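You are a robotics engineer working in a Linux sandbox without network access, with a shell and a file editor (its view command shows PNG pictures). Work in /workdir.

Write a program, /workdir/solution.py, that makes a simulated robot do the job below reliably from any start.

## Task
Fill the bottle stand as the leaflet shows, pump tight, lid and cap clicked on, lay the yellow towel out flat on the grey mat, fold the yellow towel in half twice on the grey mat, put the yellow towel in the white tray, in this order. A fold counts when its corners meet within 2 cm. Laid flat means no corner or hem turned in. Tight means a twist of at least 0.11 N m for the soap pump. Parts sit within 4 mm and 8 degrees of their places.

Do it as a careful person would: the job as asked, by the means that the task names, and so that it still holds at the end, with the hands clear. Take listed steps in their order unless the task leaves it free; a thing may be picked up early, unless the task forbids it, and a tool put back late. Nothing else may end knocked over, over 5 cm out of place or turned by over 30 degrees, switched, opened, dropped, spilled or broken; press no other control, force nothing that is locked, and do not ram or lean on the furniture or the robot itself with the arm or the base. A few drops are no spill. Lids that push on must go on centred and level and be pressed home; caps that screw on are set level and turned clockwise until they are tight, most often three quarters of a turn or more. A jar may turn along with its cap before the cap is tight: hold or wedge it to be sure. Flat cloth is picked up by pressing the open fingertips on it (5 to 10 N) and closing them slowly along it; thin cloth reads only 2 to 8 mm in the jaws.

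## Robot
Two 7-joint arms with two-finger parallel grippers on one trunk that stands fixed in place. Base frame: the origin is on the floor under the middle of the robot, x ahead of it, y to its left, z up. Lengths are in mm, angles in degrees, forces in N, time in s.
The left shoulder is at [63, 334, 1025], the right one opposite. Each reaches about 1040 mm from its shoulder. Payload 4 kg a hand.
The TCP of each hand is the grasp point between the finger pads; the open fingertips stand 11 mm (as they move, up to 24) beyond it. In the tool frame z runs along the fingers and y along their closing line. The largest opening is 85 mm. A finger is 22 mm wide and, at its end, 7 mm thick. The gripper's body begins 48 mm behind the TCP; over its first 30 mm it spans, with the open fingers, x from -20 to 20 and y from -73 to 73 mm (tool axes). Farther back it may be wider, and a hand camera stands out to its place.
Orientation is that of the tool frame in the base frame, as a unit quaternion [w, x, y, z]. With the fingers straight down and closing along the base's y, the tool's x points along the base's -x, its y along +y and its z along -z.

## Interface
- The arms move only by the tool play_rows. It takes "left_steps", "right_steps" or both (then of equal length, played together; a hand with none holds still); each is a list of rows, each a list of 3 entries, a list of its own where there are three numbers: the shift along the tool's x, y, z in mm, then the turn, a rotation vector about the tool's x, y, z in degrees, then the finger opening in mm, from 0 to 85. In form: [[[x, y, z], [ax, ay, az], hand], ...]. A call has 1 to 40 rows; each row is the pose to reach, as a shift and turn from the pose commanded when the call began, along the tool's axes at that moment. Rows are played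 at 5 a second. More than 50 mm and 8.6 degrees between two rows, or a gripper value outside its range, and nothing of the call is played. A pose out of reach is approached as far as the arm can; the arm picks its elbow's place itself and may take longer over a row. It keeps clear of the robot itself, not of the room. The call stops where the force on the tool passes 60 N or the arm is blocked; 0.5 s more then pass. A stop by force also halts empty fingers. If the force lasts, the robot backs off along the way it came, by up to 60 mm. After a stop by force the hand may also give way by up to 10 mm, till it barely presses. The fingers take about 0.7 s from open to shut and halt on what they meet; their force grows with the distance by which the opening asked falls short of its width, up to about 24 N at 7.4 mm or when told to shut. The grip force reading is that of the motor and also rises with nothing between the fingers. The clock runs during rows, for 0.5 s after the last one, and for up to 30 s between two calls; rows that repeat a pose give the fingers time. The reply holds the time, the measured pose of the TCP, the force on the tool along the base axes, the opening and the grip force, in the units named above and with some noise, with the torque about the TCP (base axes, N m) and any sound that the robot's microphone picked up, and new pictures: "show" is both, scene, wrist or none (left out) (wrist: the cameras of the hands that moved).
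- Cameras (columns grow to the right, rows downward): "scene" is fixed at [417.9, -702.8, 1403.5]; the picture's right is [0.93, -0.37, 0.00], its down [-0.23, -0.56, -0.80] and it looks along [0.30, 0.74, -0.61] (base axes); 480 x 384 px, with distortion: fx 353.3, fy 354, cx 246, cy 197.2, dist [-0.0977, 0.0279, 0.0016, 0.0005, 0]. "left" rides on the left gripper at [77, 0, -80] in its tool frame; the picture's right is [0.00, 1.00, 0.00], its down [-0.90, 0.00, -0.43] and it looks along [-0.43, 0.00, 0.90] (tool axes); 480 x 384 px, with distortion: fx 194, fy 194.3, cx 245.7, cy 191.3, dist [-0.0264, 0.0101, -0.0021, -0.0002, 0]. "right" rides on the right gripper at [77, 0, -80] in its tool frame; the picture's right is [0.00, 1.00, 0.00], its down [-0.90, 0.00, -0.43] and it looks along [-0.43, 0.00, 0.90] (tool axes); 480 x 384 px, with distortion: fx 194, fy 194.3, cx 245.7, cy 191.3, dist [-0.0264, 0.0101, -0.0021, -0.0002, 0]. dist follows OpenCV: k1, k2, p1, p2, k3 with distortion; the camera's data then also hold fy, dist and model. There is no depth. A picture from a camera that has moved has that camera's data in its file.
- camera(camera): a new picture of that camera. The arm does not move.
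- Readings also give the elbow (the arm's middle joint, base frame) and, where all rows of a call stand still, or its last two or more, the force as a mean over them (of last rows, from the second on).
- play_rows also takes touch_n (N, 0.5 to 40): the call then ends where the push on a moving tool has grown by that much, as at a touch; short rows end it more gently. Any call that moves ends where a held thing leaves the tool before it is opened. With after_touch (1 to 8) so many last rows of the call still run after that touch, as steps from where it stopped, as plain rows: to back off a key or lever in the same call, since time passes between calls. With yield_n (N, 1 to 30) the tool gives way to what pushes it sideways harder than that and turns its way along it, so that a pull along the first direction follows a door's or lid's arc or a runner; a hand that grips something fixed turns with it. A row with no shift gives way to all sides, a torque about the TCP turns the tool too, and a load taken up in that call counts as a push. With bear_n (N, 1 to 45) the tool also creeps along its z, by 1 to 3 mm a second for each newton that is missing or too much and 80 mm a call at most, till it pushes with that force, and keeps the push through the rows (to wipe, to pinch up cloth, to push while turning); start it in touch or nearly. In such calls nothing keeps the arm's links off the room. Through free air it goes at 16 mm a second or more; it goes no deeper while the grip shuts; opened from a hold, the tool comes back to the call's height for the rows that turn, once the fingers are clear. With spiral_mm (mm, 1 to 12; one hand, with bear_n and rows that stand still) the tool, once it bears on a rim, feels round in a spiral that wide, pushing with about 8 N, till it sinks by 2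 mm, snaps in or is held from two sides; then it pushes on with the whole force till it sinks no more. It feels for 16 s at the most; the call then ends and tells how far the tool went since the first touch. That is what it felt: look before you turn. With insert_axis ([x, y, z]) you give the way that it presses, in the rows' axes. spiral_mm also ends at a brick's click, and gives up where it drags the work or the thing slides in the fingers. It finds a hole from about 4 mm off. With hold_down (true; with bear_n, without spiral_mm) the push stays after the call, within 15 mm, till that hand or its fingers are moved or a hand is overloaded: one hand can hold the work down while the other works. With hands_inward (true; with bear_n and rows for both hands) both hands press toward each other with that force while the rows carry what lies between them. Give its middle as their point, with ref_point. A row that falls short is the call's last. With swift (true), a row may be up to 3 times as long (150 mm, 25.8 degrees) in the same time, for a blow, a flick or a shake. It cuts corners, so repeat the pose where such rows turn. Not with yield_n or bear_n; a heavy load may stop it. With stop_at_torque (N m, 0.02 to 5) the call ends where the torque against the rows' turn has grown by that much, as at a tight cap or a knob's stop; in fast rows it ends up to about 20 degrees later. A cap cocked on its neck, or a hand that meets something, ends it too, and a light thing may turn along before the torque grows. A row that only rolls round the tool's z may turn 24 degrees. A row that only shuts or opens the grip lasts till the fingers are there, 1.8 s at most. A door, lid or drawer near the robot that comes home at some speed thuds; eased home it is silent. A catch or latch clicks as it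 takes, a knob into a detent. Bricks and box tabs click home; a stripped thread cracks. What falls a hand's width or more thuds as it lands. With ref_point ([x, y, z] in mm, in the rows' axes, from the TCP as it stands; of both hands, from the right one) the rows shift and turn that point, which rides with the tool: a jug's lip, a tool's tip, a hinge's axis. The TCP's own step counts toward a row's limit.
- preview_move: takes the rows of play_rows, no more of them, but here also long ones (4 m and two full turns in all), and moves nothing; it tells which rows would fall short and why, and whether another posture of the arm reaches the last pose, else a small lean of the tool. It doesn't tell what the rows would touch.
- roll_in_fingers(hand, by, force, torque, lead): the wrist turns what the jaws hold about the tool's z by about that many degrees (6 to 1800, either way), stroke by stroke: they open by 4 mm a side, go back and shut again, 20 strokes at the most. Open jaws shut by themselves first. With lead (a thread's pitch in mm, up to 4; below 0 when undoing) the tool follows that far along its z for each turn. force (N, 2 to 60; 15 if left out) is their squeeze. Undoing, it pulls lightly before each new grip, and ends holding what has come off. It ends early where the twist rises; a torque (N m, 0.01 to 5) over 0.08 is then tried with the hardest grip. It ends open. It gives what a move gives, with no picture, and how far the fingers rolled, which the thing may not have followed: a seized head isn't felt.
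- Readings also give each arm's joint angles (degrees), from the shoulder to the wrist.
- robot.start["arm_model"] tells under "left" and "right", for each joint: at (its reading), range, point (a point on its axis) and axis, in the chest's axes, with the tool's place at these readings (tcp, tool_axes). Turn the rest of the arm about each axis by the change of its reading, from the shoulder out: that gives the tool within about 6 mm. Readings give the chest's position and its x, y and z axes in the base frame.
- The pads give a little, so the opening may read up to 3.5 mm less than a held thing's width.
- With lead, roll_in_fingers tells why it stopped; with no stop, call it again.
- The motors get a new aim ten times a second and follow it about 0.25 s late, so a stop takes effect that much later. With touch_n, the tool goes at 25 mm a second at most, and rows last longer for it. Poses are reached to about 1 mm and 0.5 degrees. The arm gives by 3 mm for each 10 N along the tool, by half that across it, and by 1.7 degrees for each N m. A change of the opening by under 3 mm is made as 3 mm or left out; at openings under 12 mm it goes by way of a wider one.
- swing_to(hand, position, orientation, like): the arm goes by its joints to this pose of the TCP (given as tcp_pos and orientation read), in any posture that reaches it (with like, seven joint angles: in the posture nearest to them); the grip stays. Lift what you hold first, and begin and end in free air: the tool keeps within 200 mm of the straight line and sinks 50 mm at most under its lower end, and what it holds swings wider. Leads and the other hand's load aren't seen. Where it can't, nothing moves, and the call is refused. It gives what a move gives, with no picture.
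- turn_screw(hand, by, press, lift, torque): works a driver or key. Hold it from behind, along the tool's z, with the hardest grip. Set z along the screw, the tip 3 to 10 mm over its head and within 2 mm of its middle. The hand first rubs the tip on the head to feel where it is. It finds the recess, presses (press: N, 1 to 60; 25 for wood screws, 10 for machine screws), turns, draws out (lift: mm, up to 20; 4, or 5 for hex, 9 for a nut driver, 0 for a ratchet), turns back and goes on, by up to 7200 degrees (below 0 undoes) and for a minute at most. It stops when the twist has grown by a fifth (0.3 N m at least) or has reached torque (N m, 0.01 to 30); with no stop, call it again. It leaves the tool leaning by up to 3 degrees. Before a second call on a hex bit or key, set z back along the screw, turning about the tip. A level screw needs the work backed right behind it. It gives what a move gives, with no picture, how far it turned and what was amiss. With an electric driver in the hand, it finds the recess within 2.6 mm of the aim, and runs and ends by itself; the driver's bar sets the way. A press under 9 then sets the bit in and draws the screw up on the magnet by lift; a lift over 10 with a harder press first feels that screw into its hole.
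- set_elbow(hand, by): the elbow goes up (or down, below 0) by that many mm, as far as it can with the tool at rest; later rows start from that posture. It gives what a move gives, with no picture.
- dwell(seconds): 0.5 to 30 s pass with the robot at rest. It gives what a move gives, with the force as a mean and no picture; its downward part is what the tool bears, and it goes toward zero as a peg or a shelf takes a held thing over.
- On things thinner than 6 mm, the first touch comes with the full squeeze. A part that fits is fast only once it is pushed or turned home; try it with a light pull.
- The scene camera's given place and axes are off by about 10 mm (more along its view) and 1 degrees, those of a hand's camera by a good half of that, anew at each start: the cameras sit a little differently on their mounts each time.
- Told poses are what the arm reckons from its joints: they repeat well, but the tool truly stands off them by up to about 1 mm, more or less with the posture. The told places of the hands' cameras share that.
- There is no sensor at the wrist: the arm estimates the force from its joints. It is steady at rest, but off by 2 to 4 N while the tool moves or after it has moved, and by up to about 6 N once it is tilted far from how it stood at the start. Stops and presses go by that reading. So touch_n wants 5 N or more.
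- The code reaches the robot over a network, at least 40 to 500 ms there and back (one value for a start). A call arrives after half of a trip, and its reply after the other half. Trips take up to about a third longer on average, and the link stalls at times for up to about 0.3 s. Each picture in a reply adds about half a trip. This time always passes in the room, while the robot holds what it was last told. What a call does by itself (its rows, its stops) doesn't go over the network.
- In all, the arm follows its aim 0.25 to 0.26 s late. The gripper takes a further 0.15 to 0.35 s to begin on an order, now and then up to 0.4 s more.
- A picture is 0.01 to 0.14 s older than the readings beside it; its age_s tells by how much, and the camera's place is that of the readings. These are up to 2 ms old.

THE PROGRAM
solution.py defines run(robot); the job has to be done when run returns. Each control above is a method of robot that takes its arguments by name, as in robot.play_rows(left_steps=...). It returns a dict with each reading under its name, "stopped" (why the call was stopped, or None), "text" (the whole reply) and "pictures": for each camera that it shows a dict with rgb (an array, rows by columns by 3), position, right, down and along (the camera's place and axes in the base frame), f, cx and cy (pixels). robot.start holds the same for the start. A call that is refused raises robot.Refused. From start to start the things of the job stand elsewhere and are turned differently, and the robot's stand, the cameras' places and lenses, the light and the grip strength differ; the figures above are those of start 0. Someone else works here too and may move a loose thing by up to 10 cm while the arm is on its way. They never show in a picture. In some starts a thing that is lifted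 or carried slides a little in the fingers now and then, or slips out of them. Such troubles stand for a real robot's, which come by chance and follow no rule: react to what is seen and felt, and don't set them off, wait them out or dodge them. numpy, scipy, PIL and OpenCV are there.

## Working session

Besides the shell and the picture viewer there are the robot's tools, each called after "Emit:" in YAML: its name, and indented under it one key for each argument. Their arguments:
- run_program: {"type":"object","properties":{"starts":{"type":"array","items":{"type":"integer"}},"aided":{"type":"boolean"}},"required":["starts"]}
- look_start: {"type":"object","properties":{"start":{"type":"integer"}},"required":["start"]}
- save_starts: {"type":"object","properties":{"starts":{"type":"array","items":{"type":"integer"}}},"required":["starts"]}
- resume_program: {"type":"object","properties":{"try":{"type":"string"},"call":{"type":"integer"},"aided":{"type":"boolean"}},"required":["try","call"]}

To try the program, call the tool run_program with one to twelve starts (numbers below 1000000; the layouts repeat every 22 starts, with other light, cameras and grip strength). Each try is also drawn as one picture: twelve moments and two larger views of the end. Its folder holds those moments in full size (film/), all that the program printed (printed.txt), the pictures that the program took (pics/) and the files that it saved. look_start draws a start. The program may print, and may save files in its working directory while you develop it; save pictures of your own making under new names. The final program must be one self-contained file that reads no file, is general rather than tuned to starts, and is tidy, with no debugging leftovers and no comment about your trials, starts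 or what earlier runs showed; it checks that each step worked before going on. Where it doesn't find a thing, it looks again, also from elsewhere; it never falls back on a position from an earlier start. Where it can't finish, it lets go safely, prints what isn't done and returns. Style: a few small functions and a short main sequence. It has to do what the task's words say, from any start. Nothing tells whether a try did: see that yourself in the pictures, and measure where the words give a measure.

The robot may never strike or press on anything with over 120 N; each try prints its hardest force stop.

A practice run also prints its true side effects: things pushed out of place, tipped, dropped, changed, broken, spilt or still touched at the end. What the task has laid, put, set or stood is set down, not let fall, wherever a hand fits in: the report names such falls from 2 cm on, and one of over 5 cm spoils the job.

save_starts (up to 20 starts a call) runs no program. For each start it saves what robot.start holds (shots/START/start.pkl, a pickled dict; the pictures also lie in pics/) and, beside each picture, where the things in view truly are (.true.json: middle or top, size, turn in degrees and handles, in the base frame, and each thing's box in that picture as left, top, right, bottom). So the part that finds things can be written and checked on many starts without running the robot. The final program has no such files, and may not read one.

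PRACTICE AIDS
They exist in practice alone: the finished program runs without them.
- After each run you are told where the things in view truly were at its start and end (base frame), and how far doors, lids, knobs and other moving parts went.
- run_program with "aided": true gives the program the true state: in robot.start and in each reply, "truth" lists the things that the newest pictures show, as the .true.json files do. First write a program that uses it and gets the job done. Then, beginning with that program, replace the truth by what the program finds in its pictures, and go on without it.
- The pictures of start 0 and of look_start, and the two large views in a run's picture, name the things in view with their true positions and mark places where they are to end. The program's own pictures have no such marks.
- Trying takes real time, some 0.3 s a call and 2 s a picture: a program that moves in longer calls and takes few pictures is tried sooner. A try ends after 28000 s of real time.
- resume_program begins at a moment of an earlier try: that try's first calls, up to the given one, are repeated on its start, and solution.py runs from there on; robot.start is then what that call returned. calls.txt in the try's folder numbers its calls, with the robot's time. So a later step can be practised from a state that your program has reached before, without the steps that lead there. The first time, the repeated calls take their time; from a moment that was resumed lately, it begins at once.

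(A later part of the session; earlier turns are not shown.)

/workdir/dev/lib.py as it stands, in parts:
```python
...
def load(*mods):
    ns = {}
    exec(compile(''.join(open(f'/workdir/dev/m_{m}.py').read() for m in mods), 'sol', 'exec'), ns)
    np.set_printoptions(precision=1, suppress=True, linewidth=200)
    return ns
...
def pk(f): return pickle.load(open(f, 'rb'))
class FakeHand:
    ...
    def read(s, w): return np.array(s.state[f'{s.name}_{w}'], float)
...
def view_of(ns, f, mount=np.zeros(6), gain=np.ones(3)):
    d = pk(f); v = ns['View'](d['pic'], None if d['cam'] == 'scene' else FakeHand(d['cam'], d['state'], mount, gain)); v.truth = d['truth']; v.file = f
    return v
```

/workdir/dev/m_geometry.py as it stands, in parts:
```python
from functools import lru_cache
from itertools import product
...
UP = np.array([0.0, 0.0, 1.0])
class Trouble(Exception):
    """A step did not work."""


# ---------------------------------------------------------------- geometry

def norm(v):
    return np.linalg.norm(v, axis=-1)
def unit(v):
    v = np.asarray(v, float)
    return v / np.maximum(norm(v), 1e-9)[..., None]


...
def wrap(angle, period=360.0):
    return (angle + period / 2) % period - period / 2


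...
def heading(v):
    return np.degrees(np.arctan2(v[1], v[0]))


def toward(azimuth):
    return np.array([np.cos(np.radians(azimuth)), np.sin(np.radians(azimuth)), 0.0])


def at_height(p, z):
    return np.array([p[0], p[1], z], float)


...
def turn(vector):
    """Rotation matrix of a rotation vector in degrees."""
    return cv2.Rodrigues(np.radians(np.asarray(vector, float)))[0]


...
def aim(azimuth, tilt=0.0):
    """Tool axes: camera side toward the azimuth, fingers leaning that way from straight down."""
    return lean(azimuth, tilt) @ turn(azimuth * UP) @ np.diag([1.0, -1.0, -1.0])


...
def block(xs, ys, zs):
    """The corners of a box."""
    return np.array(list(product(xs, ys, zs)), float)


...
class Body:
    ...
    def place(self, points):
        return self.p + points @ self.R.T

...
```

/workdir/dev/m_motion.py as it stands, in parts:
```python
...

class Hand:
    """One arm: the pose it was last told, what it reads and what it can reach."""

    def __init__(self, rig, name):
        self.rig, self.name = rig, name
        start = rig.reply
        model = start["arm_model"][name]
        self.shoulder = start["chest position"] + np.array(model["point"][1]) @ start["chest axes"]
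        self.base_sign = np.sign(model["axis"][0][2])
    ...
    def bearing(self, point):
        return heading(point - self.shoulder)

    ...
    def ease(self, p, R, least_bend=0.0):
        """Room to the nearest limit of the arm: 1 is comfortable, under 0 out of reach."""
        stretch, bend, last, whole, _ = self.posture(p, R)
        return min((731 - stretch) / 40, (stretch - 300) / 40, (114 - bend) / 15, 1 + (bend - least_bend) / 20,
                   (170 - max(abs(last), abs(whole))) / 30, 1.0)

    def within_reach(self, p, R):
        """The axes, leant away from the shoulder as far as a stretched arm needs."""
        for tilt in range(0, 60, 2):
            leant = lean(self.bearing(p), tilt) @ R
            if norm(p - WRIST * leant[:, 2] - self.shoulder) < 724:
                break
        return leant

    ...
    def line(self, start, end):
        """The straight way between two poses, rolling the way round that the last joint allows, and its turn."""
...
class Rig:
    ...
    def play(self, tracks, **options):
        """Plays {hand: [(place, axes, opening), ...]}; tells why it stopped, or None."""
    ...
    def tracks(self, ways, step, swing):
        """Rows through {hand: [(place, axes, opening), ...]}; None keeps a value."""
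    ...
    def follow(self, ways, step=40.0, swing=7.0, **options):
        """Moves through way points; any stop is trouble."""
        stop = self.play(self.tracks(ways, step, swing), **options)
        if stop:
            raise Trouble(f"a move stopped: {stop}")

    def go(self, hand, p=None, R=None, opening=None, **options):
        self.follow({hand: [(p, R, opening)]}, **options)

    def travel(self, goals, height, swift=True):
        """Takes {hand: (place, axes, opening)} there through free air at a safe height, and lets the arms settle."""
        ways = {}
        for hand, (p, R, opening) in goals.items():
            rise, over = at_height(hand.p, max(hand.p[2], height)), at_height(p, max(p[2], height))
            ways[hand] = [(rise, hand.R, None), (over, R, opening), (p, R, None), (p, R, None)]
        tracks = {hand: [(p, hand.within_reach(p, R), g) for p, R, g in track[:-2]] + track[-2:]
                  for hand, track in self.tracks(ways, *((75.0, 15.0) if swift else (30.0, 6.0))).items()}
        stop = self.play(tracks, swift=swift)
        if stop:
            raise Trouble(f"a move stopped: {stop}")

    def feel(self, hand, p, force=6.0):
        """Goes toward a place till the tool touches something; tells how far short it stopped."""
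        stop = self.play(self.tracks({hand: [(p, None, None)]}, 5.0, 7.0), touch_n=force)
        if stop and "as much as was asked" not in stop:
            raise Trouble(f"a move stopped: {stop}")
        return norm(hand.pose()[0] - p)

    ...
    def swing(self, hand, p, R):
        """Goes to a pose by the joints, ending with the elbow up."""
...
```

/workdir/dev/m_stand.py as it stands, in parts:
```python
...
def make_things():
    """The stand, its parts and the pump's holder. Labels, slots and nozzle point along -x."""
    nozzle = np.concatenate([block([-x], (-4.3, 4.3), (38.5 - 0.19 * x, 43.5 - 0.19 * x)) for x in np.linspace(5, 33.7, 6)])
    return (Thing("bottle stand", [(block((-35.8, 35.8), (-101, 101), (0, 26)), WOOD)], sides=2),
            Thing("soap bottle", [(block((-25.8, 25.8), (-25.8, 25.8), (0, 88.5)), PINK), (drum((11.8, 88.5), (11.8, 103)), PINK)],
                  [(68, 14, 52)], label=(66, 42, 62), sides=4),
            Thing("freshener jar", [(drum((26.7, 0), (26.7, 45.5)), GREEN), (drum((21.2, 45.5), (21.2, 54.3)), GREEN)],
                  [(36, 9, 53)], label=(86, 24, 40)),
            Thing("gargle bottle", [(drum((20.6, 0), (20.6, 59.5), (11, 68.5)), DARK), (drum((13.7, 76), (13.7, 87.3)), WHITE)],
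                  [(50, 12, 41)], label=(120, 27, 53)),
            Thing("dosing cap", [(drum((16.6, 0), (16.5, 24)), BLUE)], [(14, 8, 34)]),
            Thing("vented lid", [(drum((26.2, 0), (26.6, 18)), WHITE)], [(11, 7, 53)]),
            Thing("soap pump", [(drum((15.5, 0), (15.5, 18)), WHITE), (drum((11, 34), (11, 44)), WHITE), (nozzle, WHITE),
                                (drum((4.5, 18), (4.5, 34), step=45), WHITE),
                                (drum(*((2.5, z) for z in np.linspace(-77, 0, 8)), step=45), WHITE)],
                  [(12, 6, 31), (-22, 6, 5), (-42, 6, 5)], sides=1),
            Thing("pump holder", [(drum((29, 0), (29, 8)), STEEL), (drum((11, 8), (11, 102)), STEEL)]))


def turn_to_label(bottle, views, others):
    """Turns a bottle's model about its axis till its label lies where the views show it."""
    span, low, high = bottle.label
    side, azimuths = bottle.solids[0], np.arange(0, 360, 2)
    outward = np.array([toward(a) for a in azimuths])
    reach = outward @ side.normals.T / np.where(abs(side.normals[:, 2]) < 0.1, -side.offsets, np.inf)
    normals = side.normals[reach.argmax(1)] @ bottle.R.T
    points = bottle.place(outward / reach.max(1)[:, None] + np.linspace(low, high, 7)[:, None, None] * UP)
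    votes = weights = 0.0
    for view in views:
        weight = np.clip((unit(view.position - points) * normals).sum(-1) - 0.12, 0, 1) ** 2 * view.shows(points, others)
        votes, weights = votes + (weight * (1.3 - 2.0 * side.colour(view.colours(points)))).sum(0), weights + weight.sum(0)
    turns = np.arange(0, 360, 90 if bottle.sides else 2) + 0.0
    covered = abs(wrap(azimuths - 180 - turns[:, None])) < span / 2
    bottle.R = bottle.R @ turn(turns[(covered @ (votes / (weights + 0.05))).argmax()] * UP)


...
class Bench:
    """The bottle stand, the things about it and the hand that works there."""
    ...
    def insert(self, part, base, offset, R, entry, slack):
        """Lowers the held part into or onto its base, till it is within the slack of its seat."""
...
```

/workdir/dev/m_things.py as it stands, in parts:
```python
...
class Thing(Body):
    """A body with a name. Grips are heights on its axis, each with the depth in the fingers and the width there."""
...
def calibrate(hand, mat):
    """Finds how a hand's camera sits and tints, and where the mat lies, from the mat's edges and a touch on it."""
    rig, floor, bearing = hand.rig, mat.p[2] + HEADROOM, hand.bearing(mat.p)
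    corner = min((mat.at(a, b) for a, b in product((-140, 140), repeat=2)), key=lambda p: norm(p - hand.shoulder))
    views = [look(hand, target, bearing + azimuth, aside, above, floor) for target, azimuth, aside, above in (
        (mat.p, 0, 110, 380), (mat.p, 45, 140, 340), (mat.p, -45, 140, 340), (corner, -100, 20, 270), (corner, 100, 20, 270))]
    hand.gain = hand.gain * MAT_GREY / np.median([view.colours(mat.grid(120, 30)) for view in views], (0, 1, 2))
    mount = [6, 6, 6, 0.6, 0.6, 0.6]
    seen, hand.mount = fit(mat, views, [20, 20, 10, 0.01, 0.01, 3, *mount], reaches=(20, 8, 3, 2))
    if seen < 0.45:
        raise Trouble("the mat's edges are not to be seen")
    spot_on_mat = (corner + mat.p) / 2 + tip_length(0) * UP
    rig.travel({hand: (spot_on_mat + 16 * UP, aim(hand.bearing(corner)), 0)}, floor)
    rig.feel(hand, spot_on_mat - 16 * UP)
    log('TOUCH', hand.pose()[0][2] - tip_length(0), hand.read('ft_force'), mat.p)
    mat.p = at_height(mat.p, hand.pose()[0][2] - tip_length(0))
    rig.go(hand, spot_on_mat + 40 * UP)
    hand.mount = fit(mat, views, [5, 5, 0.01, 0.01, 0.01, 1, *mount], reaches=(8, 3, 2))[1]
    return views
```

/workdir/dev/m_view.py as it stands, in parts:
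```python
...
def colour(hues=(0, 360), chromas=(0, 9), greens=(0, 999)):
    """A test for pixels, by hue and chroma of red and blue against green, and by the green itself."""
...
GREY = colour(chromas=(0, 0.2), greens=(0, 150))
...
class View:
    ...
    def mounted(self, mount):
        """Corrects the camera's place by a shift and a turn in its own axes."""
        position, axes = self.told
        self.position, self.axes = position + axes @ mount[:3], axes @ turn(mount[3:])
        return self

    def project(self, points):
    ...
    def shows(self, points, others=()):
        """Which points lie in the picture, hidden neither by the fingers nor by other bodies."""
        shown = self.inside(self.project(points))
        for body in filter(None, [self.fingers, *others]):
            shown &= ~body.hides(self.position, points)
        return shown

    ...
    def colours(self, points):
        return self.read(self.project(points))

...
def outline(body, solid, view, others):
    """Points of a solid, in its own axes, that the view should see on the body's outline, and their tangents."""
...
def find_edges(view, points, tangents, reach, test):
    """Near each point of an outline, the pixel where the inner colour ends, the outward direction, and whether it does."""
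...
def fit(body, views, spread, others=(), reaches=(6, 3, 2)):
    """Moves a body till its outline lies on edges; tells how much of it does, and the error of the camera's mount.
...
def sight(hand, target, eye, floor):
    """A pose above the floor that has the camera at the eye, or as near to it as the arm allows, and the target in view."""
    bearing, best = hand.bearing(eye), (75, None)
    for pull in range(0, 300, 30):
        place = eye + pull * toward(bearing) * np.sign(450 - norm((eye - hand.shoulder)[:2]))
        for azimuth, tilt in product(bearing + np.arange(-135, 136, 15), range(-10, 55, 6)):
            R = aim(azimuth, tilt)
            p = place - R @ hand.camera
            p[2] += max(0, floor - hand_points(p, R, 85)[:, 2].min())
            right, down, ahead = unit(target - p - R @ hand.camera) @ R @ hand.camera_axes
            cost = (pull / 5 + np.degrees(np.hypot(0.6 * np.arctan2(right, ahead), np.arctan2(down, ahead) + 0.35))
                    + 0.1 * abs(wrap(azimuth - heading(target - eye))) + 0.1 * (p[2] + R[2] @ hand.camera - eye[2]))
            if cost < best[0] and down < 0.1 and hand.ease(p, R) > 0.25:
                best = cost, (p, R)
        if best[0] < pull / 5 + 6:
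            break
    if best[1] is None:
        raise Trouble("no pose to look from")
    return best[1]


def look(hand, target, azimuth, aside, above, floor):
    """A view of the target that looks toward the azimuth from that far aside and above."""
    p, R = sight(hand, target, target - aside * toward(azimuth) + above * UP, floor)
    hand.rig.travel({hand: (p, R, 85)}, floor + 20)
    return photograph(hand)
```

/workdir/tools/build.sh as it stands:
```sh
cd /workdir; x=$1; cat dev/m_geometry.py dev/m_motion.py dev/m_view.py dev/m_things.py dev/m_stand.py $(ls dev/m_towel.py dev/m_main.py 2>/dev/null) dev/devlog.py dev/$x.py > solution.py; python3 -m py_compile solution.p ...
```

View /tmp/a.png

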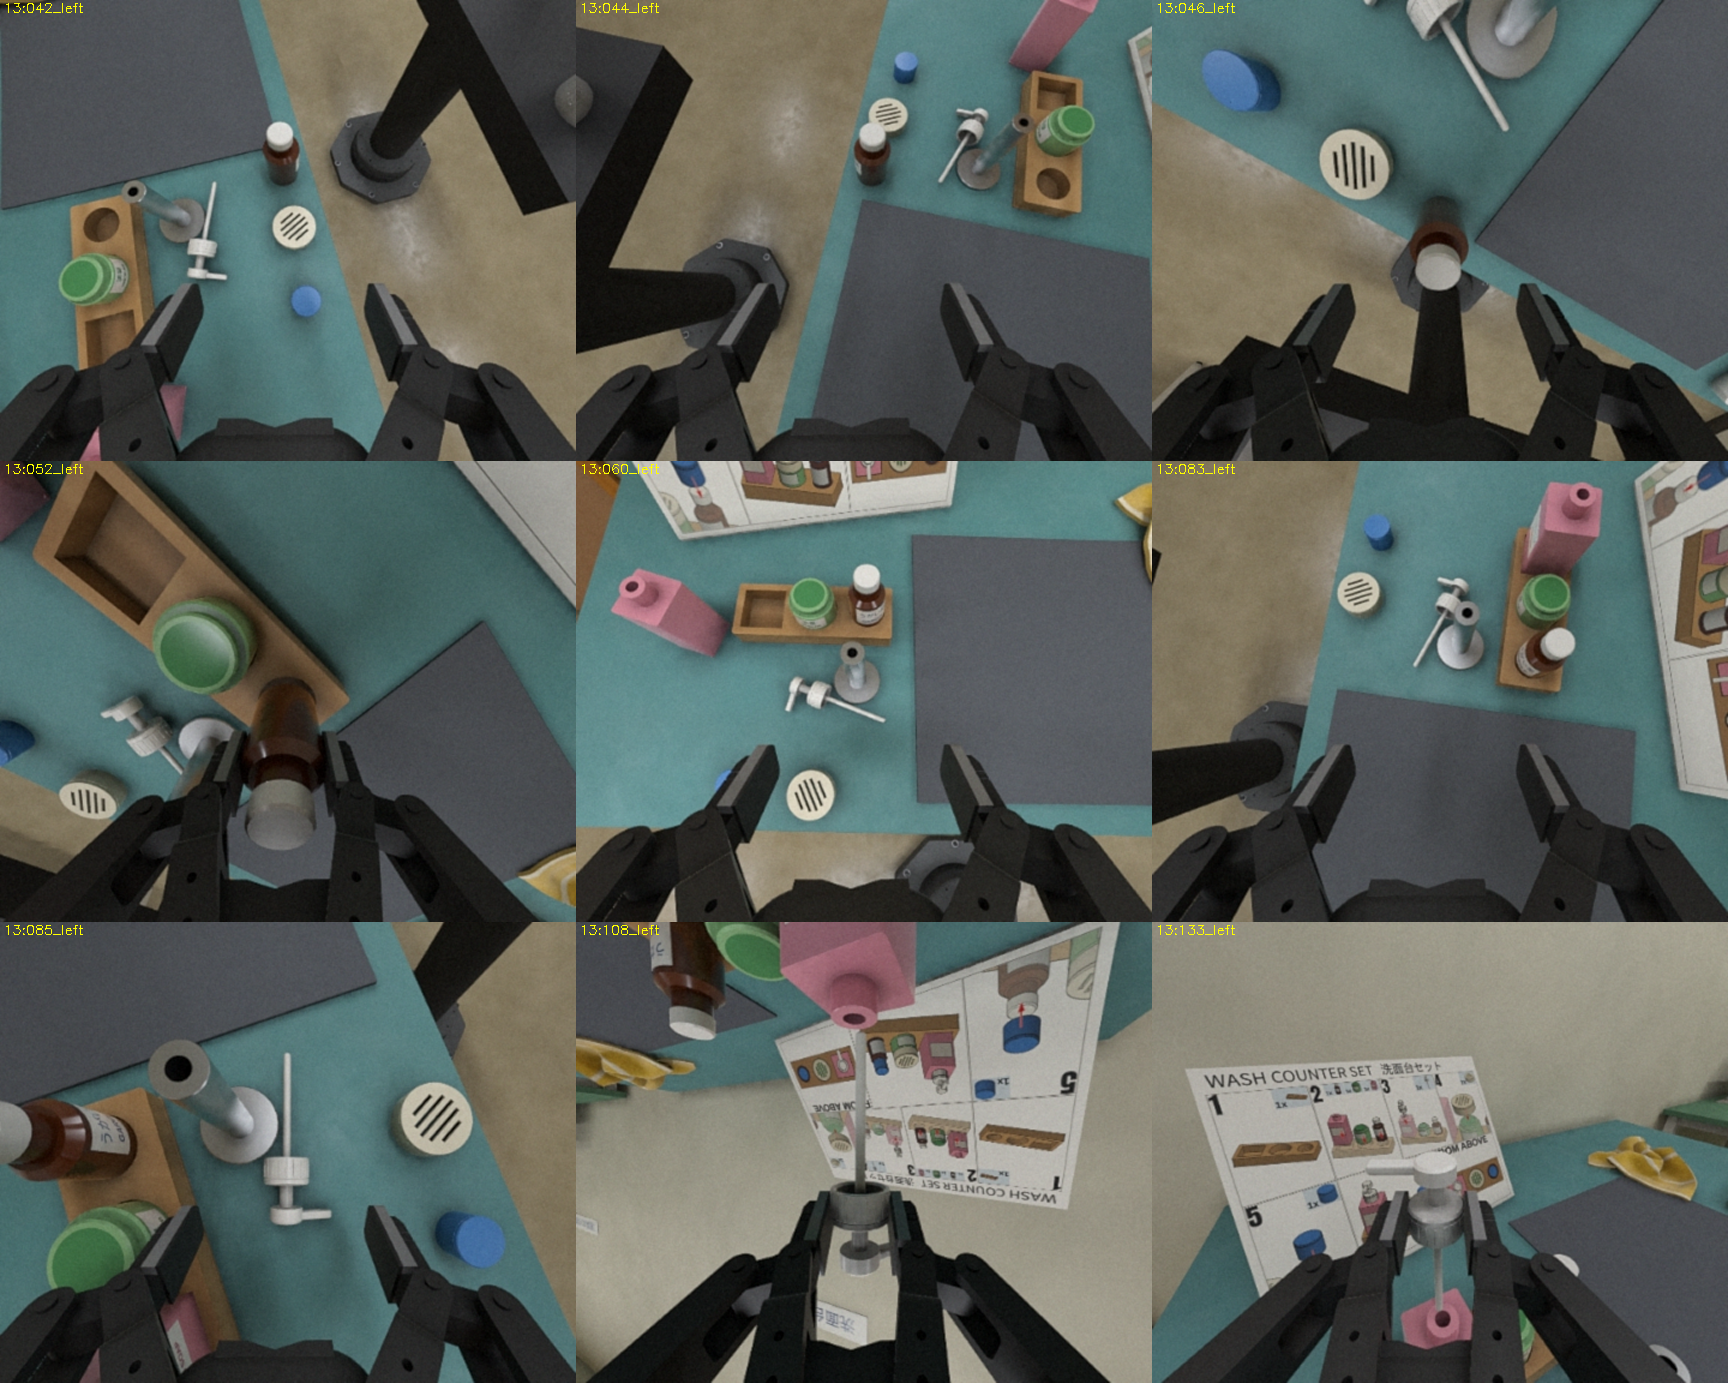

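```bash
cd /workdir
grep -E "^MAT|TOUCH" runs/015_start*/log.txt runs/013_start*/log.txt; grep -E "^#(11[0-9]|12[01]) " runs/015_start4/log.txt | sed -E 's/gf=[^ ]* F=\[[^]]*\] Tz=[^ ]*//' | cut -c1-210; python3 - <<'E'
import sys; sys.path.insert(0,'dev')
from lib import *
d=pk('runs/015_start13/v/019_left.pkl')
for t in d['truth']: print({k:v for k,v in t.items() if k not in('box',)})
print(d['pic'].keys())
E
```

```text
runs/015_start13/log.txt:TOUCH 744.32 [0.8 0.5 3.6] [717.4  91.6 740.7]
runs/015_start13/log.txt:MAT [717.1  91.6 744.3] 0.15 [5.1, -4.7, -4.85, -0.14, 0.55, -0.09] [1.17, 1.15, 1.15]
runs/015_start18/log.txt:TOUCH 744.02 [1.4 1.2 1.5] [ 500.  -512.9  743.8]
runs/015_start18/log.txt:MAT [ 500.  -512.9  744. ] -44.85 [1.07, -2.41, 1.32, -0.75, 0.5, -0.51] [1.0, 0.99, 0.99]
runs/015_start4/log.txt:TOUCH 743.32 [-0.1 -0.5  3.5] [715.5  88.9 744. ]
runs/015_start4/log.txt:MAT [715.6  88.9 743.3] -0.15 [-1.94, -6.04, 13.24, -0.78, 0.42, 0.38] [1.06, 1.02, 0.97]
#110 t=None rt=471 camera {'camera': 'left'}
#111 t=300.1 rt=473 play_rows {} | l n=1 p=[753.0, 481.1, 865.2] w=85.1  q=[-32, 68, -59, 46, 49, 74, 16]
#112 t=301.8 rt=475 play_rows {} | l n=1 p=[752.9, 481.5, 865.3] w=30.8  q=[-32, 68, -59, 46, 49, 74, 16]
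#113 t=303.3 rt=478 play_rows {'bear_n': 6, 'insert_axis': [-0.21, -0.0, 0.98], 'stop_at_torque': 0.2} | l n=10 p=[752.9, 481.8, 865.4] w=30.8  q=[-32, 68, -59, 46, 49, 74, 20] >> stopped in row 3 (left hand): 
#114 t=305.2 rt=482 play_rows {} | l n=1 p=[752.9, 481.9, 865.3] w=85.1  q=[-32, 68, -59, 46, 49, 74, 20]
#115 t=306.3 rt=483 play_rows {} | l n=1 p=[752.9, 481.8, 865.3] w=85.1  q=[-32, 68, -59, 46, 49, 74, 20]
#116 t=308.8 rt=486 play_rows {} | l n=8 p=[746.4, 484.8, 924.4] w=85.1  q=[-32, 64, -59, 42, 46, 80, 22]
#117 t=313.8 rt=491 play_rows {'swift': True} | l n=7 p=[588.7, 444.5, 977.1] w=85.1  q=[-4, 15, 10, 122, 72, -4, -73]
#118 t=None rt=493 camera {'camera': 'left'}
#119 t=320.1 rt=500 play_rows {'swift': True} | l n=8 p=[569.4, 770.8, 920.1] w=85.1  q=[-52, 66, 11, 26, 139, -98, -73]
#120 t=None rt=502 camera {'camera': 'left'}
#121 t=324.9 rt=508 play_rows {'swift': True} | l n=14 p=[665.5, 573.3, 924.0] w=85.1  q=[9, 78, 110, 59, 95, -102, -175] >> left hand out of reach, approached as far as the arm can: row 9 (row 9: joint 7 at it
{'name': 'soap bottle', 'centre': [733.0, 566.0, 791.0], 'size': [52.0, 52.0, 103.0], 'yaw': 163.0, 'tilt': 0, 'foot_top_z': [740.0, 843.0]}
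{'name': 'freshener jar', 'centre': [637.0, 527.0, 767.0], 'size': [53.0, 53.0, 54.0], 'yaw': -73.0, 'tilt': 0, 'foot_top_z': [740.0, 794.0]}
{'name': 'gargle bottle', 'centre': [529.0, 321.0, 784.0], 'size': [41.0, 41.0, 88.0], 'yaw': -83.0, 'tilt': 0, 'foot_top_z': [740.0, 828.0]}
{'name': 'soap pump', 'centre': [633.0, 380.0, 752.0], 'size': [31.0, 50.0, 122.0], 'yaw': 160.0, 'tilt': 90, 'foot_top_z': [729.0, 775.0]}
{'name': 'vented lid', 'centre': [535.0, 403.0, 749.0], 'size': [53.0, 53.0, 18.0], 'yaw': -63.0, 'tilt': 0, 'foot_top_z': [740.0, 758.0]}
{'name': 'dosing cap', 'centre': [544.0, 491.0, 752.0], 'size': [34.0, 34.0, 24.0], 'yaw': -68.0, 'tilt': 0, 'foot_top_z': [740.0, 764.0]}
{'name': 'yellow towel', 'centre': [917.0, -174.0, 758.0], 'corners': [[977.0, -261.0, 754.0], [980.0, -52.0, 745.0], [783.0, -84.0, 747.0], [928.0, -275.0, 745.0]], 'top_z': 806.0, 'own_corners': [[895.0, -190.0, 743.0], [928.0, -275.0, 745.0], [980.0, -52.0, 745.0], [783.0, -84.0, 747.0]], 'lies_open': 0.37}
{'name': 'grey mat', 'top': [715.0, 90.0, 744.0], 'size': [380.0, 380.0], 'yaw': -90.0}
{'name': 'white tray', 'top': [634.0, -249.0, 744.0], 'size': [224.0, 224.0], 'yaw': -87.0}
{'name': 'pump holder', 'centre': [672.0, 355.0, 791.0], 'size': [59.0, 59.0, 102.0], 'yaw': -96.0, 'tilt': 0, 'foot_top_z': [740.0, 842.0]}
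{'name': 'bottle stand', 'centre': [760.0, 413.0, 753.0], 'size': [202.0, 72.0, 26.0], 'yaw': -90.0, 'tilt': 0, 'foot_top_z': [740.0, 766.0]}
{'name': 'white tray', 'centre': [634.0, -249.0, 752.0], 'size': [230.0, 230.0, 25.0], 'yaw': -87.0, 'tilt': 0, 'foot_top_z': [740.0, 765.0]}
dict_keys(['position', 'right', 'down', 'along', 'f', 'cx', 'cy', 'fy', 'dist', 'model', 'age_s', 'rgb'])
```

```bash
cd /workdir; grep -h swing_to runs/01[0-5]_start*/log.txt | sed -E 's/gf=[^ ]* F=\[[^]]*\] Tz=[^ ]*//' | awk 'NR%9==1' | cut -c1-330 | head -12; grep -c REFUSED runs/*/log.txt | grep -v ':0'; grep -h REFUSED runs/*/log.txt | cut -c1-250 | sort | uniq -c | head; head -12 runs/015_start4/log.txt | sed -E 's/gf=[^ ]* F=\[[^]]*\] Tz=[^ ]*//' | cut -c1-300
```

```text
#1 t=9.2 rt=10 swing_to {'hand': 'left', 'position': [480.0, 430.0, 1000.0], 'like': [-14.75, 12.34, 0.0, 102.32, 0.0, 55.7, 15.99], 'orientation': [0.0, 1.0, 0.0, 0.09]} | l n=0 p=[479.9, 430.0, 999.8] w=85.3  q=[-13, 13, 3, 102, -4, 56, 18] 
#2 t=15.3 rt=18 swing_to {'hand': 'right', 'position': [480.0, -330.0, 1000.0], 'like': [0.85, 11.07, 0.0, 103.96, 0.0, 54.98, -0.92], 'orientation': [0.0, 1.0, 0.0, 0.09]} | r n=0 p=[479.9, -330.3, 999.7] w=85.0  q=[2, 11, 3, 104, -1, 55, 2] 
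#1 t=8.2 rt=9 swing_to {'hand': 'left', 'position': [480.0, 430.0, 1000.0], 'like': [-14.49, 12.74, 0.0, 101.78, 0.0, 55.84, 15.71], 'orientation': [0.0, 1.0, 0.0, 0.09]} | l n=0 p=[480.3, 430.1, 999.6] w=85.3  q=[-15, 13, 0, 102, -3, 56, 17] 
#2 t=15.1 rt=17 swing_to {'hand': 'right', 'position': [480.0, -330.0, 1000.0], 'like': [0.82, 11.02, 0.0, 103.97, 0.0, 55.01, -0.89], 'orientation': [0.0, 1.0, 0.0, 0.09]} | r n=0 p=[480.0, -330.0, 999.8] w=85.1  q=[2, 11, 2, 104, 0, 55, 1] 
#1 t=8.1 rt=8 swing_to {'hand': 'left', 'position': [480.0, 430.0, 1000.0], 'like': [-14.48, 12.73, 0.0, 101.81, 0.0, 55.81, 15.7], 'orientation': [0.0, 1.0, 0.0, 0.09]} | l n=0 p=[480.4, 430.0, 1000.5] w=85.1  q=[-14, 13, 1, 102, -3, 56, 17] 
#2 t=16.2 rt=19 swing_to {'hand': 'right', 'position': [480.0, -330.0, 1000.0], 'like': [0.86, 11.12, 0.0, 103.89, 0.0, 54.99, -0.94], 'orientation': [0.0, 1.0, 0.0, 0.09]} | r n=0 p=[479.8, -330.2, 999.6] w=85.3  q=[2, 11, 2, 104, 0, 55, 0] 
#1 t=8.1 rt=8 swing_to {'hand': 'left', 'position': [480.0, 430.0, 1000.0], 'like': [-14.48, 12.91, 0.0, 101.54, 0.0, 55.89, 15.7], 'orientation': [0.0, 1.0, 0.0, 0.09]} | l n=0 p=[480.0, 429.8, 1000.6] w=85.1  q=[-17, 13, -1, 102, -3, 56, 17] 
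#2 t=15.9 rt=18 swing_to {'hand': 'right', 'position': [480.0, -330.0, 1000.0], 'like': [0.83, 11.24, 0.0, 103.71, 0.0, 55.05, -0.9], 'orientation': [0.0, 1.0, 0.0, 0.09]} | r n=0 p=[479.6, -329.7, 1000.6] w=85.1  q=[-1, 11, -1, 104, 0, 55, 0] 
#1 t=8.9 rt=7 swing_to {'hand': 'left', 'position': [445.84, 438.72, 1034.8], 'like': [-15.0, 6.72, 0.0, 102.42, 0.0, 60.86, -0.0], 'orientation': [-0.01, 0.99, 0.13, 0.09]} | l n=0 p=[445.9, 438.7, 1035.1] w=85.3  q=[-12, 7, 4, 102, -1, 61, 2]
#2 t=14.8 rt=17 swing_to {'hand': 'right', 'position': [445.44, -438.72, 1034.8], 'like': [-15.0, 6.72, 0.0, 102.42, 0.0, 60.86, 0.0], 'orientation': [0.01, 0.99, -0.13, 0.09]} | r n=0 p=[445.4, -439.1, 1035.0] w=85.2  q=[-14, 7, 2, 102, -1, 61, 2]
runs/008_start1/log.txt:1
      1 REFUSED play_rows row 1 steps farther than a row can; nothing moved
#1 t=8.0 rt=9 swing_to {'hand': 'left', 'position': [443.54, 438.02, 1034.8], 'like': [-15.0, 6.72, 0.0, 102.42, 0.0, 60.86, -0.0], 'orientation': [-0.01, 0.99, 0.13, 0.09]} | l n=0 p=[443.5, 438.1, 1034.7] w=85.1  q=[-16, 7, 0, 102, 0, 61, 1]
#2 t=16.0 rt=17 swing_to {'hand': 'right', 'position': [446.5, -438.94, 1034.8], 'like': [-15.0, 6.72, 0.0, 102.42, 0.0, 60.86, -0.0], 'orientation': [0.01, 0.99, -0.13, 0.09]} | r n=0 p=[446.3, -439.0, 1034.9] w=85.1  q=[-15, 7, 2, 102, 0, 61, 1]
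#3 t=19.2 rt=21 play_rows {'swift': True} | l n=8 p=[571.8, 134.3, 1021.5] w=85.1  q=[11, 21, -14, 89, 8, 50, -6]
#4 t=None rt=23 camera {'camera': 'left'}
#5 t=22.6 rt=26 play_rows {'swift': True} | l n=7 p=[558.8, 5.9, 977.1] w=85.1  q=[66, 40, 39, 75, 1, 61, -67]
#6 t=None rt=28 camera {'camera': 'left'}
#7 t=27.1 rt=33 play_rows {'swift': True} | l n=10 p=[648.6, 240.1, 978.0] w=85.1  q=[-33, 52, -64, 72, 26, 65, 50]
#8 t=None rt=34 camera {'camera': 'left'}
#9 t=30.1 rt=37 play_rows {'swift': True} | l n=7 p=[613.6, 294.4, 924.0] w=85.1  q=[-27, 56, -63, 68, 40, 82, 87]
#10 t=None rt=39 camera {'camera': 'left'}
#11 t=35.0 rt=44 play_rows {'swift': True} | l n=16 p=[555.6, 136.1, 922.8] w=85.1  q=[63, 62, 88, 80, -56, 89, -57]
#12 t=None rt=45 camera {'camera': 'left'}
```

```bash
cd /workdir; cat > /tmp/c1.py <<'E'
import sys; sys.path.insert(0,'/workdir/dev')
from lib import *
ns=load('geometry','motion','view','things','stand'); ns['log']=lambda *a: None; globals().update(ns)
import time
def truth_things(T, B):
    out=[]
    for t in B.things:
        k=T.get(t.name)
        if k is None or t is B.pump: continue
        t.R=turn((k['yaw']+90)*UP); t.p=at_height(k['centre'],740); out.append(t)
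    return out
def bundle(bodies, spreads, views, mount, mspread=(6,6,6,.6,.6,.6), reaches=(4,2)):
    spread=np.concatenate([np.array(s,float) for s in spreads]+[mspread]); values=np.zeros(len(spread)); values[-6:]=mount
    poses=[(b.p,b.R) for b in bodies]
    def pose(v):
        for i,(b,(p,R)) in enumerate(zip(bodies,poses)): b.p,b.R=p+v[6*i:6*i+3],turn(v[6*i+3:6*i+6])@R
        for w in views: w.mounted(v[-6:])
    def gaps(v):
        pose(v)
        return np.concatenate([((w.project(b.place(pts[g]))-px[g])*o[g]).sum(1) for b,w,pts,px,o,g in edges])
    pose(values)
    for reach in reaches:
        edges=[]
        for b in bodies:
            for w,s in product(views,b.solids):
                pts,tg=outline(b,s,w,[o for o in bodies if o is not b and o.name!='grey mat'])
                if len(pts): edges.append((b,w,pts,*find_edges(w,b.place(pts),tg@b.R.T,reach,s.colour)))
        values=least_squares(lambda v:np.r_[gaps(v),v/spread],values,loss='cauchy',f_scale=0.5,x_scale=spread,max_nfev=8).x
    g=gaps(values); k=0; st={}
    for b,w,pts,px,o,good in edges:
        st.setdefault(b.name,[]).extend(g[k:k+good.sum()]); k+=good.sum()
    return values,{n:(round(float(np.median(x)),2),round(float(np.median(abs(np.array(x)-np.median(x)))),2),len(x)) for n,x in st.items()}
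if __name__=='__main__':
  for run in ('015_start13','015_start4','015_start18'):
    fs=sorted(glob.glob(f'runs/{run}/v/*.pkl'))[:10]; last=pk(fs[-1]); T={}
    for f in fs:
        for t in pk(f)['truth']: T.setdefault(t['name'],{}).update(t)
    views=[view_of(ns,f,last['mount'],last['gain']) for f in fs]
    half=190; mat=Thing("grey mat", [(block((-half, half), (-half, half), (-4, 0)), GREY)], sides=4); mat.p=np.array(T['grey mat']['top']); mat.R=turn((T['grey mat']['yaw']+90)*UP)
    B=Bench(mat); things=truth_things(T,B); np.set_printoptions(precision=2,suppress=True)
    print(run,'used',last['mount'])
    bodies=[mat]+things; P=[(b.p,b.R) for b in bodies]
    for name,sp in (('true',[0.3,0.3,0.01,.01,.01,.3]),('free',[3,3,0.01,.01,.01,3])):
        for b,(p,R) in zip(bodies,P): b.p,b.R=p,R
        t0=time.time(); v,st=bundle(bodies,[sp]*len(bodies),views,last['mount'])
        print(name,v[-6:],f'{time.time()-t0:.1f}s'); print('  shifts',v[:-6].reshape(-1,6)[:,:2].round(1).tolist()); print('  ',st)
E
python3 /tmp/c1.py
```

```text
015_start13 used [ 5.1  -4.7  -4.85 -0.14  0.55 -0.09]
true [ 4.81 -4.38 -4.67 -0.1   0.59 -0.08] 7.1s
  shifts [[2.2, 1.7], [2.4, 2.5], [0.9, 2.1], [0.5, 2.6], [1.0, 1.1], [1.4, 2.0], [1.2, 1.7], [1.1, 2.4]]
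   {'grey mat': (-0.05, 0.28, 597), 'bottle stand': (-0.0, 0.38, 628), 'soap bottle': (0.15, 0.28, 378), 'freshener jar': (-0.05, 0.41, 307), 'gargle bottle': (0.11, 0.33, 415), 'dosing cap': (0.02, 0.2, 189), 'vented lid': (0.1, 0.23, 218), 'pump holder': (0.12, 0.38, 403)}
free [ 4.78 -4.39 -4.67 -0.1   0.6  -0.08] 8.0s
  shifts [[2.2, 1.7], [2.4, 2.5], [0.9, 2.1], [0.5, 2.6], [1.0, 1.1], [1.4, 2.1], [1.2, 1.7], [1.2, 2.4]]
   {'grey mat': (-0.05, 0.27, 597), 'bottle stand': (-0.0, 0.38, 628), 'soap bottle': (0.14, 0.29, 379), 'freshener jar': (-0.04, 0.4, 306), 'gargle bottle': (0.11, 0.33, 411), 'dosing cap': (0.01, 0.21, 188), 'vented lid': (0.09, 0.23, 212), 'pump holder': (0.13, 0.37, 403)}
015_start4 used [-1.94 -6.04 13.24 -0.78  0.42  0.38]
true [-1.74 -5.65 12.56 -0.76  0.44  0.2 ] 6.2s
  shifts [[0.6, -0.7], [0.9, -0.5], [0.3, -0.1], [0.5, -1.1], [0.2, -0.3], [-0.1, -0.1], [0.2, -0.0], [0.6, -0.4]]
   {'grey mat': (-0.03, 0.19, 661), 'bottle stand': (0.04, 0.17, 583), 'soap bottle': (0.12, 0.25, 389), 'freshener jar': (-0.06, 0.31, 459), 'gargle bottle': (0.21, 0.25, 295), 'dosing cap': (0.21, 0.32, 95), 'vented lid': (0.11, 0.23, 149), 'pump holder': (0.15, 0.36, 356)}
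free [-1.76 -5.78 12.59 -0.77  0.44  0.2 ] 7.1s
  shifts [[0.6, -0.7], [0.9, -0.5], [0.3, -0.2], [0.5, -1.1], [0.4, -0.4], [-0.1, -0.3], [0.2, -0.1], [0.6, -0.4]]
   {'grey mat': (-0.02, 0.19, 660), 'bottle stand': (0.04, 0.17, 581), 'soap bottle': (0.13, 0.25, 393), 'freshener jar': (-0.08, 0.3, 459), 'gargle bottle': (0.13, 0.26, 301), 'dosing cap': (0.2, 0.31, 95), 'vented lid': (0.11, 0.21, 150), 'pump holder': (0.11, 0.38, 353)}
015_start18 used [ 1.07 -2.41  1.32 -0.75  0.5  -0.51]
true [-0.18 -2.86  1.5  -0.79  0.65 -0.35] 6.7s
  shifts [[1.4, -0.1], [2.2, -0.5], [2.7, -0.3], [0.7, -0.5], [1.7, -0.7], [1.7, -0.7], [1.3, -0.4], [2.0, 0.0]]
   {'grey mat': (0.03, 0.22, 585), 'bottle stand': (0.12, 0.36, 508), 'soap bottle': (0.06, 0.42, 301), 'freshener jar': (0.04, 0.35, 239), 'gargle bottle': (0.35, 0.28, 341), 'dosing cap': (0.07, 0.18, 212), 'vented lid': (-0.03, 0.22, 225), 'pump holder': (0.12, 0.38, 348)}
free [-0.14 -2.82  1.46 -0.79  0.65 -0.34] 6.3s
  shifts [[1.3, -0.1], [2.2, -0.6], [2.8, -0.5], [0.8, -0.6], [1.9, -0.6], [1.6, -0.7], [1.3, -0.5], [2.0, 0.0]]
   {'grey mat': (0.02, 0.22, 585), 'bottle stand': (0.13, 0.35, 512), 'soap bottle': (0.08, 0.42, 303), 'freshener jar': (0.01, 0.36, 239), 'gargle bottle': (0.05, 0.32, 341), 'dosing cap': (0.06, 0.18, 212), 'vented lid': (-0.03, 0.22, 225), 'pump holder': (0.11, 0.38, 347)}
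```

```bash
cd /workdir; cat > /tmp/l1.py <<'E'
import sys; sys.path.insert(0,'/workdir/dev')
from lib import *
ns=load('geometry','motion','view','things','stand'); ns['log']=lambda *a: None; globals().update(ns)
rows=[]
for run,name,nums in (('015_start13','gargle bottle',[17,19,21,42,44,46,60]),('015_start4','gargle bottle',[17,19,21,42,44,46,60]),('015_start18','gargle bottle',[17,19,21,56,58,60]),('015_start13','freshener jar',[23,25,27,40]),('015_start13','soap bottle',[62,64,66,79])):
    for n in nums:
        fs=glob.glob(f'runs/{run}/v/{n:03d}_*.pkl')
        if not fs: continue
        d=pk(fs[0]); v=view_of(ns,fs[0],d['mount'],d['gain']); k=next((t for t in d['truth'] if t['name']==name),None)
        if k is None: continue
        b=next(t for t in make_things() if t.name==name); b.p=at_height(k['centre'],k['foot_top_z'][0]); b.R=turn((k['yaw']+90)*UP)
        R0=b.R; fit(b,[v],[2,2,.01,.01,.01,.01]); 
        side=b.solids[0]; az=np.arange(0,360,1.0); outward=np.array([toward(a) for a in az])
        reach = outward @ side.normals.T / np.where(abs(side.normals[:, 2]) < 0.1, -side.offsets, np.inf)
        normals = side.normals[reach.argmax(1)] @ b.R.T
        pts=b.place(outward/reach.max(1)[:,None]+np.linspace(80,0,48)[:,None,None]*UP)
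        w=((unit(v.position-pts)*normals).sum(-1)>0.05)*v.shows(pts)
        im=(v.colours(pts)*w[...,None]).clip(0,255).astype(np.uint8)[...,::-1].copy()
        im=cv2.resize(im,None,fx=1.5,fy=1.5); cv2.putText(im,f'{run[4:]} {n}',(2,10),0,0.35,(0,255,255),1)
        for a in (180-b.label[0]/2,180+b.label[0]/2): cv2.line(im,(int(a*1.5),0),(int(a*1.5),8),(0,0,255),1)
        rows.append(im)
while len(rows)%3: rows.append(rows[0]*0)
n=len(rows)//3
cv2.imwrite('/tmp/a.png',np.hstack([np.vstack(rows[i*n:(i+1)*n]) for i in range(3)]))
E
python3 /tmp/l1.py
```

```text
(no output)
```

View /tmp/a.png

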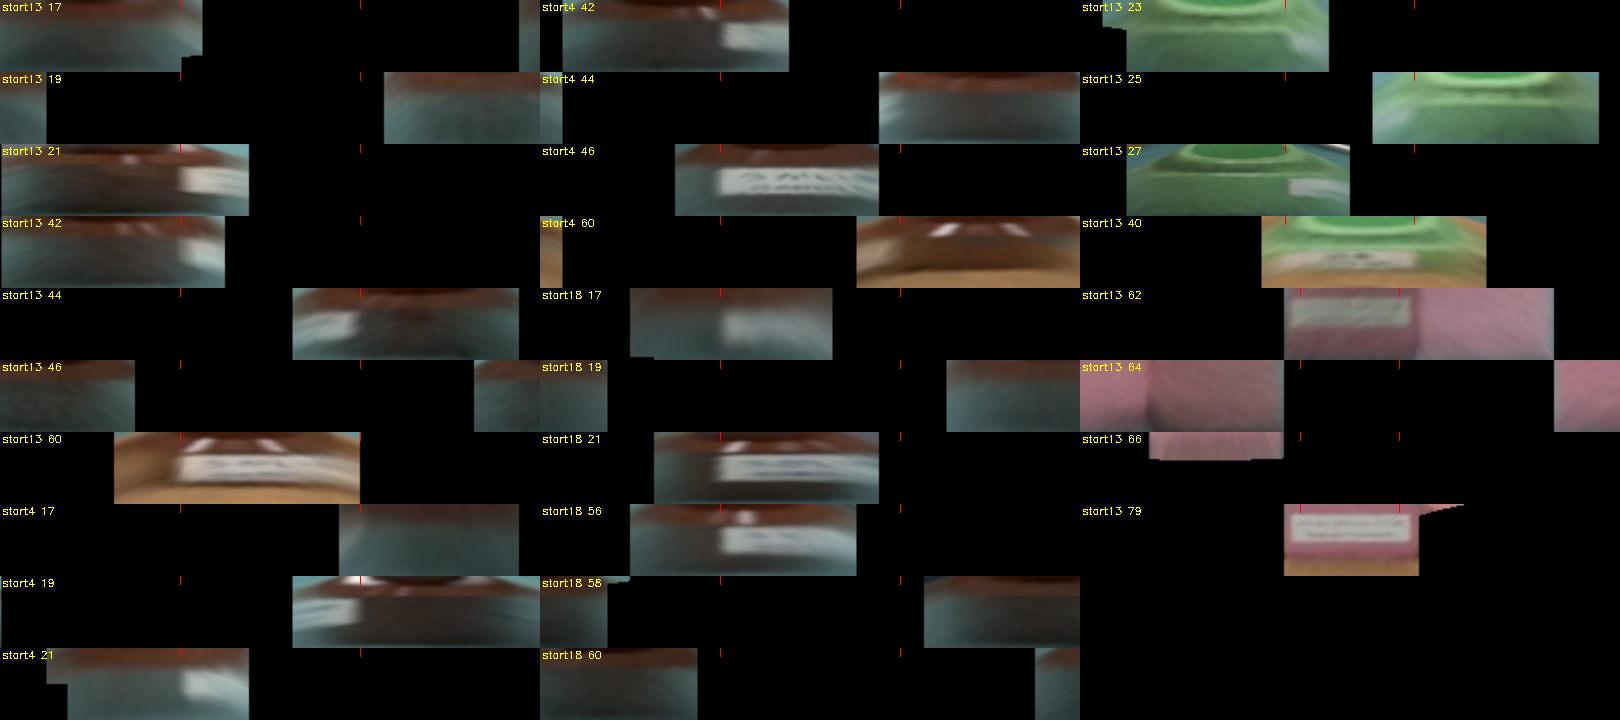

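```bash
cd /workdir; python3 - <<'E'
import re
def sub(f, a, b, n=1):
    s=open(f).read(); assert s.count(a)>=1, (f,a); s=s.replace(a,b) if n==0 else s.replace(a,b,n); open(f,'w').write(s)
M,V,T,S=('dev/m_%s.py'%k for k in ('motion','view','things','stand'))
sub(M,'''    def within_reach(self, p, R):''','''    def twisted(self):
        joints = self.read("joint angles")
        return joints[5] < 5 or abs(joints[4]) > 110

    def within_reach(self, p, R):''')
sub(M,'''            raise Trouble(f"a move stopped: {stop}")

    def feel(''','''            raise Trouble(f"a move stopped: {stop}")

    def fly(self, hand, p, R, opening, height):
        """Takes an empty hand to a pose through free air; by its joints where the straight way would twist the arm."""
        at = hand.line((at_height(hand.p, max(hand.p[2], height)), hand.R), (at_height(p, max(p[2], height)), R))[0]
        if not hand.twisted() and all(hand.ease(q, hand.within_reach(q, axes), 30) > 0 for q, axes in map(at, np.linspace(0.1, 0.9, 9))):
            with suppress(OutOfReach):
                return self.travel({hand: (p, R, opening)}, height)
        rise, over = (at_height(q, max(q[2], height + 60)) for q in (hand.p, p))
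        with suppress(OutOfReach):
            self.go(hand, rise, hand.within_reach(rise, hand.R), opening)
        self.swing(hand, over, hand.within_reach(over, R))
        self.travel({hand: (p, R, opening)}, p[2])

    def feel(''')
s=open(M).read()
s=s.replace('''        stop = self.play(self.tracks(ways, step, swing), **options)
        if stop:
            raise Trouble(f"a move stopped: {stop}")
''','''        insist(self.play(self.tracks(ways, step, swing), **options))
''').replace('''        stop = self.play(tracks, swift=swift)
        if stop:
            raise Trouble(f"a move stopped: {stop}")
''','''        insist(self.play(tracks, swift=swift))
''').replace('''        if stop and "as much as was asked" not in stop:
            raise Trouble(f"a move stopped: {stop}")
''','''        if stop and "as much as was asked" not in stop:
            insist(stop)
''').replace('''class Hand:''','''def insist(stop):
    """Makes trouble of a move that stopped."""
    if stop:
        raise (OutOfReach if stop == "out of reach" else Trouble)(f"a move stopped: {stop}")


class Hand:''')
open(M,'w').write(s)
G='dev/m_geometry.py'
sub(G,'from functools','from contextlib import suppress\nfrom functools')
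sub(G,'''    """A step did not work."""
''','''    """A step did not work."""


class OutOfReach(Trouble):
    """An arm fell short of a pose."""
''')
sub(V,'hand.ease(p, R) > 0.25','hand.ease(p, R, 38) > 0.25')
sub(V,'hand.rig.travel({hand: (p, R, 85)}, floor + 20)','hand.rig.fly(hand, p, R, 85, floor + 20)')
sub(V,'STEEL =','PAPER = colour(chromas=(0, 0.2), greens=(88, 999))\nSTEEL =')
sub(T,'rig.travel({hand: (spot_on_mat + 16 * UP, aim(hand.bearing(corner)), 0)}, floor)','rig.fly(hand, spot_on_mat + 16 * UP, aim(hand.bearing(corner)), 0, floor)')
sub(S,'label=(66, 42, 62)','label=(76, 44, 68)')
sub(S,'label=(120, 27, 53)','label=(120, 29, 51)')
sub(S,'''        weight = np.clip((unit(view.position - points) * normals).sum(-1) - 0.12, 0, 1) ** 2 * view.shows(points, others)
        votes, weights = votes + (weight * (1.3 - 2.0 * side.colour(view.colours(points)))).sum(0), weights + weight.sum(0)
''','''        weight = (np.clip((unit(view.position - points) * normals).sum(-1) - 0.12, 0, 1) ** 2 * view.shows(points, others)).mean(0)
        seen = view.colours(points)
        paper = (PAPER(seen) & ~side.colour(seen)).mean(0) > 0.4
        votes, weights = votes + weight * np.where(paper, 1, -1), weights + weight
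''')
sub(S,'''    bottle.R = bottle.R @ turn(turns[(covered @ (votes / (weights + 0.05))).argmax()] * UP)''','''    bottle.R = bottle.R @ turn(turns[(covered @ (votes / (weights + 0.01))).argmax()] * UP)''')
E
cat > /tmp/l2.py <<'E'
import sys; sys.path.insert(0,'/workdir/dev')
from lib import *
ns=load('geometry','motion','view','things','stand'); ns['log']=lambda *a: None; globals().update(ns)
for run in ('015_start13','015_start4','015_start18'):
    fs=sorted(glob.glob(f'runs/{run}/v/*.pkl')); L=pk(fs[-1])
    ds=[(f,pk(f)) for f in fs[5:45]]
    for name in ('gargle bottle','freshener jar','soap bottle'):
        out=[]
        for i in range(len(ds)-2):
            ks=[next((t for t in d['truth'] if t['name']==name),None) for f,d in ds[i:i+3]]
            if any(k is None for k in ks) or any(k['centre']!=ks[0]['centre'] or k['yaw']!=ks[0]['yaw'] for k in ks): continue
            k=ks[0]; vs=[view_of(ns,f,L['mount'],L['gain']) for f,d in ds[i:i+3]]
            b=next(t for t in make_things() if t.name==name); b.p=at_height(k['centre'],k['foot_top_z'][0]); b.R=turn((k['yaw']+90)*UP)
            fit(b,vs,[2,2,.01,.01,.01,.01]); turn_to_label(b,vs,[])
            out.append(f"{ds[i][0][-12:].strip('/v_leftrigh.pk')}:{wrap(heading(b.R[:,0])-k['yaw']-90):.0f}")
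        print(run,name,' '.join(out))
E
python3 /tmp/l2.py
```

```text
015_start13 gargle bottle 017:0 019:-2 021:-2 023:4 025:4 027:4 033:-2 040:-4 042:-2 060:-0 062:0 064:2 066:0 072:0 079:0 081:-0 083:-0 085:-0 091:0 093:-0 095:2 097:-0 099:0 101:2 108:2 111:-0 117:0 119:-2 121:-4 123:0 125:0 127:0 133:0 135:0 141:0
015_start13 freshener jar 017:-2 019:0 021:2 023:2 040:-0 042:0 044:-2 060:2 062:2 064:8 066:2 072:-0 079:-0 081:0 091:0 093:0 095:0 097:-0 099:2 101:2 108:2 111:0 117:-0 119:2 121:-0 123:6 125:0 127:0 133:2 135:2 141:-0
015_start13 soap bottle 017:-0 019:0 021:0 023:0 025:0 027:0 033:0 040:-0 042:-0 044:-0 046:-0 052:0 060:0 062:0 079:-0 081:-0 083:-0 085:0 091:0 093:-0 095:-0 097:-0 099:-0 101:-0 108:0 111:0 117:0 119:-0 121:-0 123:0 125:0 127:0 133:0 135:0 141:0
015_start4 gargle bottle 017:0 019:0 021:2 023:0 025:0 027:-0 033:0 040:0 042:0 060:-2 062:0 064:0 066:-2 072:-2 080:-2 082:-4 084:-4 086:-2 092:-2 098:-2 106:-2 110:-2
015_start4 freshener jar 017:2 019:0 021:2 023:2 040:-0 042:-0 044:0 046:0 052:0 060:2 062:-0 064:4 066:0 072:2 080:0 082:-2 084:0 086:-2 092:0 098:0 106:0 110:2
015_start4 soap bottle 017:-0 019:-0 021:-0 023:-0 025:0 027:0 033:0 040:-0 042:-0 044:-0 046:-0 052:-0 060:-0 062:-0 080:-0 082:-0 084:-0 086:-0 092:-0 098:-0 106:0 110:0
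015_start18 gargle bottle 17:-2 19:-2 21:-2 23:-2 25:-2 27:-2 31:-2 33:-2 35:-2 37:-4 39:4 41:2 47:0 54:0 56:2
015_start18 freshener jar 17:0 19:-4 21:-4 27:-0 31:0 33:-2 35:-2 37:-4 54:0 56:-0 58:-152
015_start18 soap bottle 17:0 19:0 21:0 23:0 25:0 27:-0 31:0 33:0 35:0 37:0 39:0 41:-0 47:-0 54:0 56:0 58:0
```

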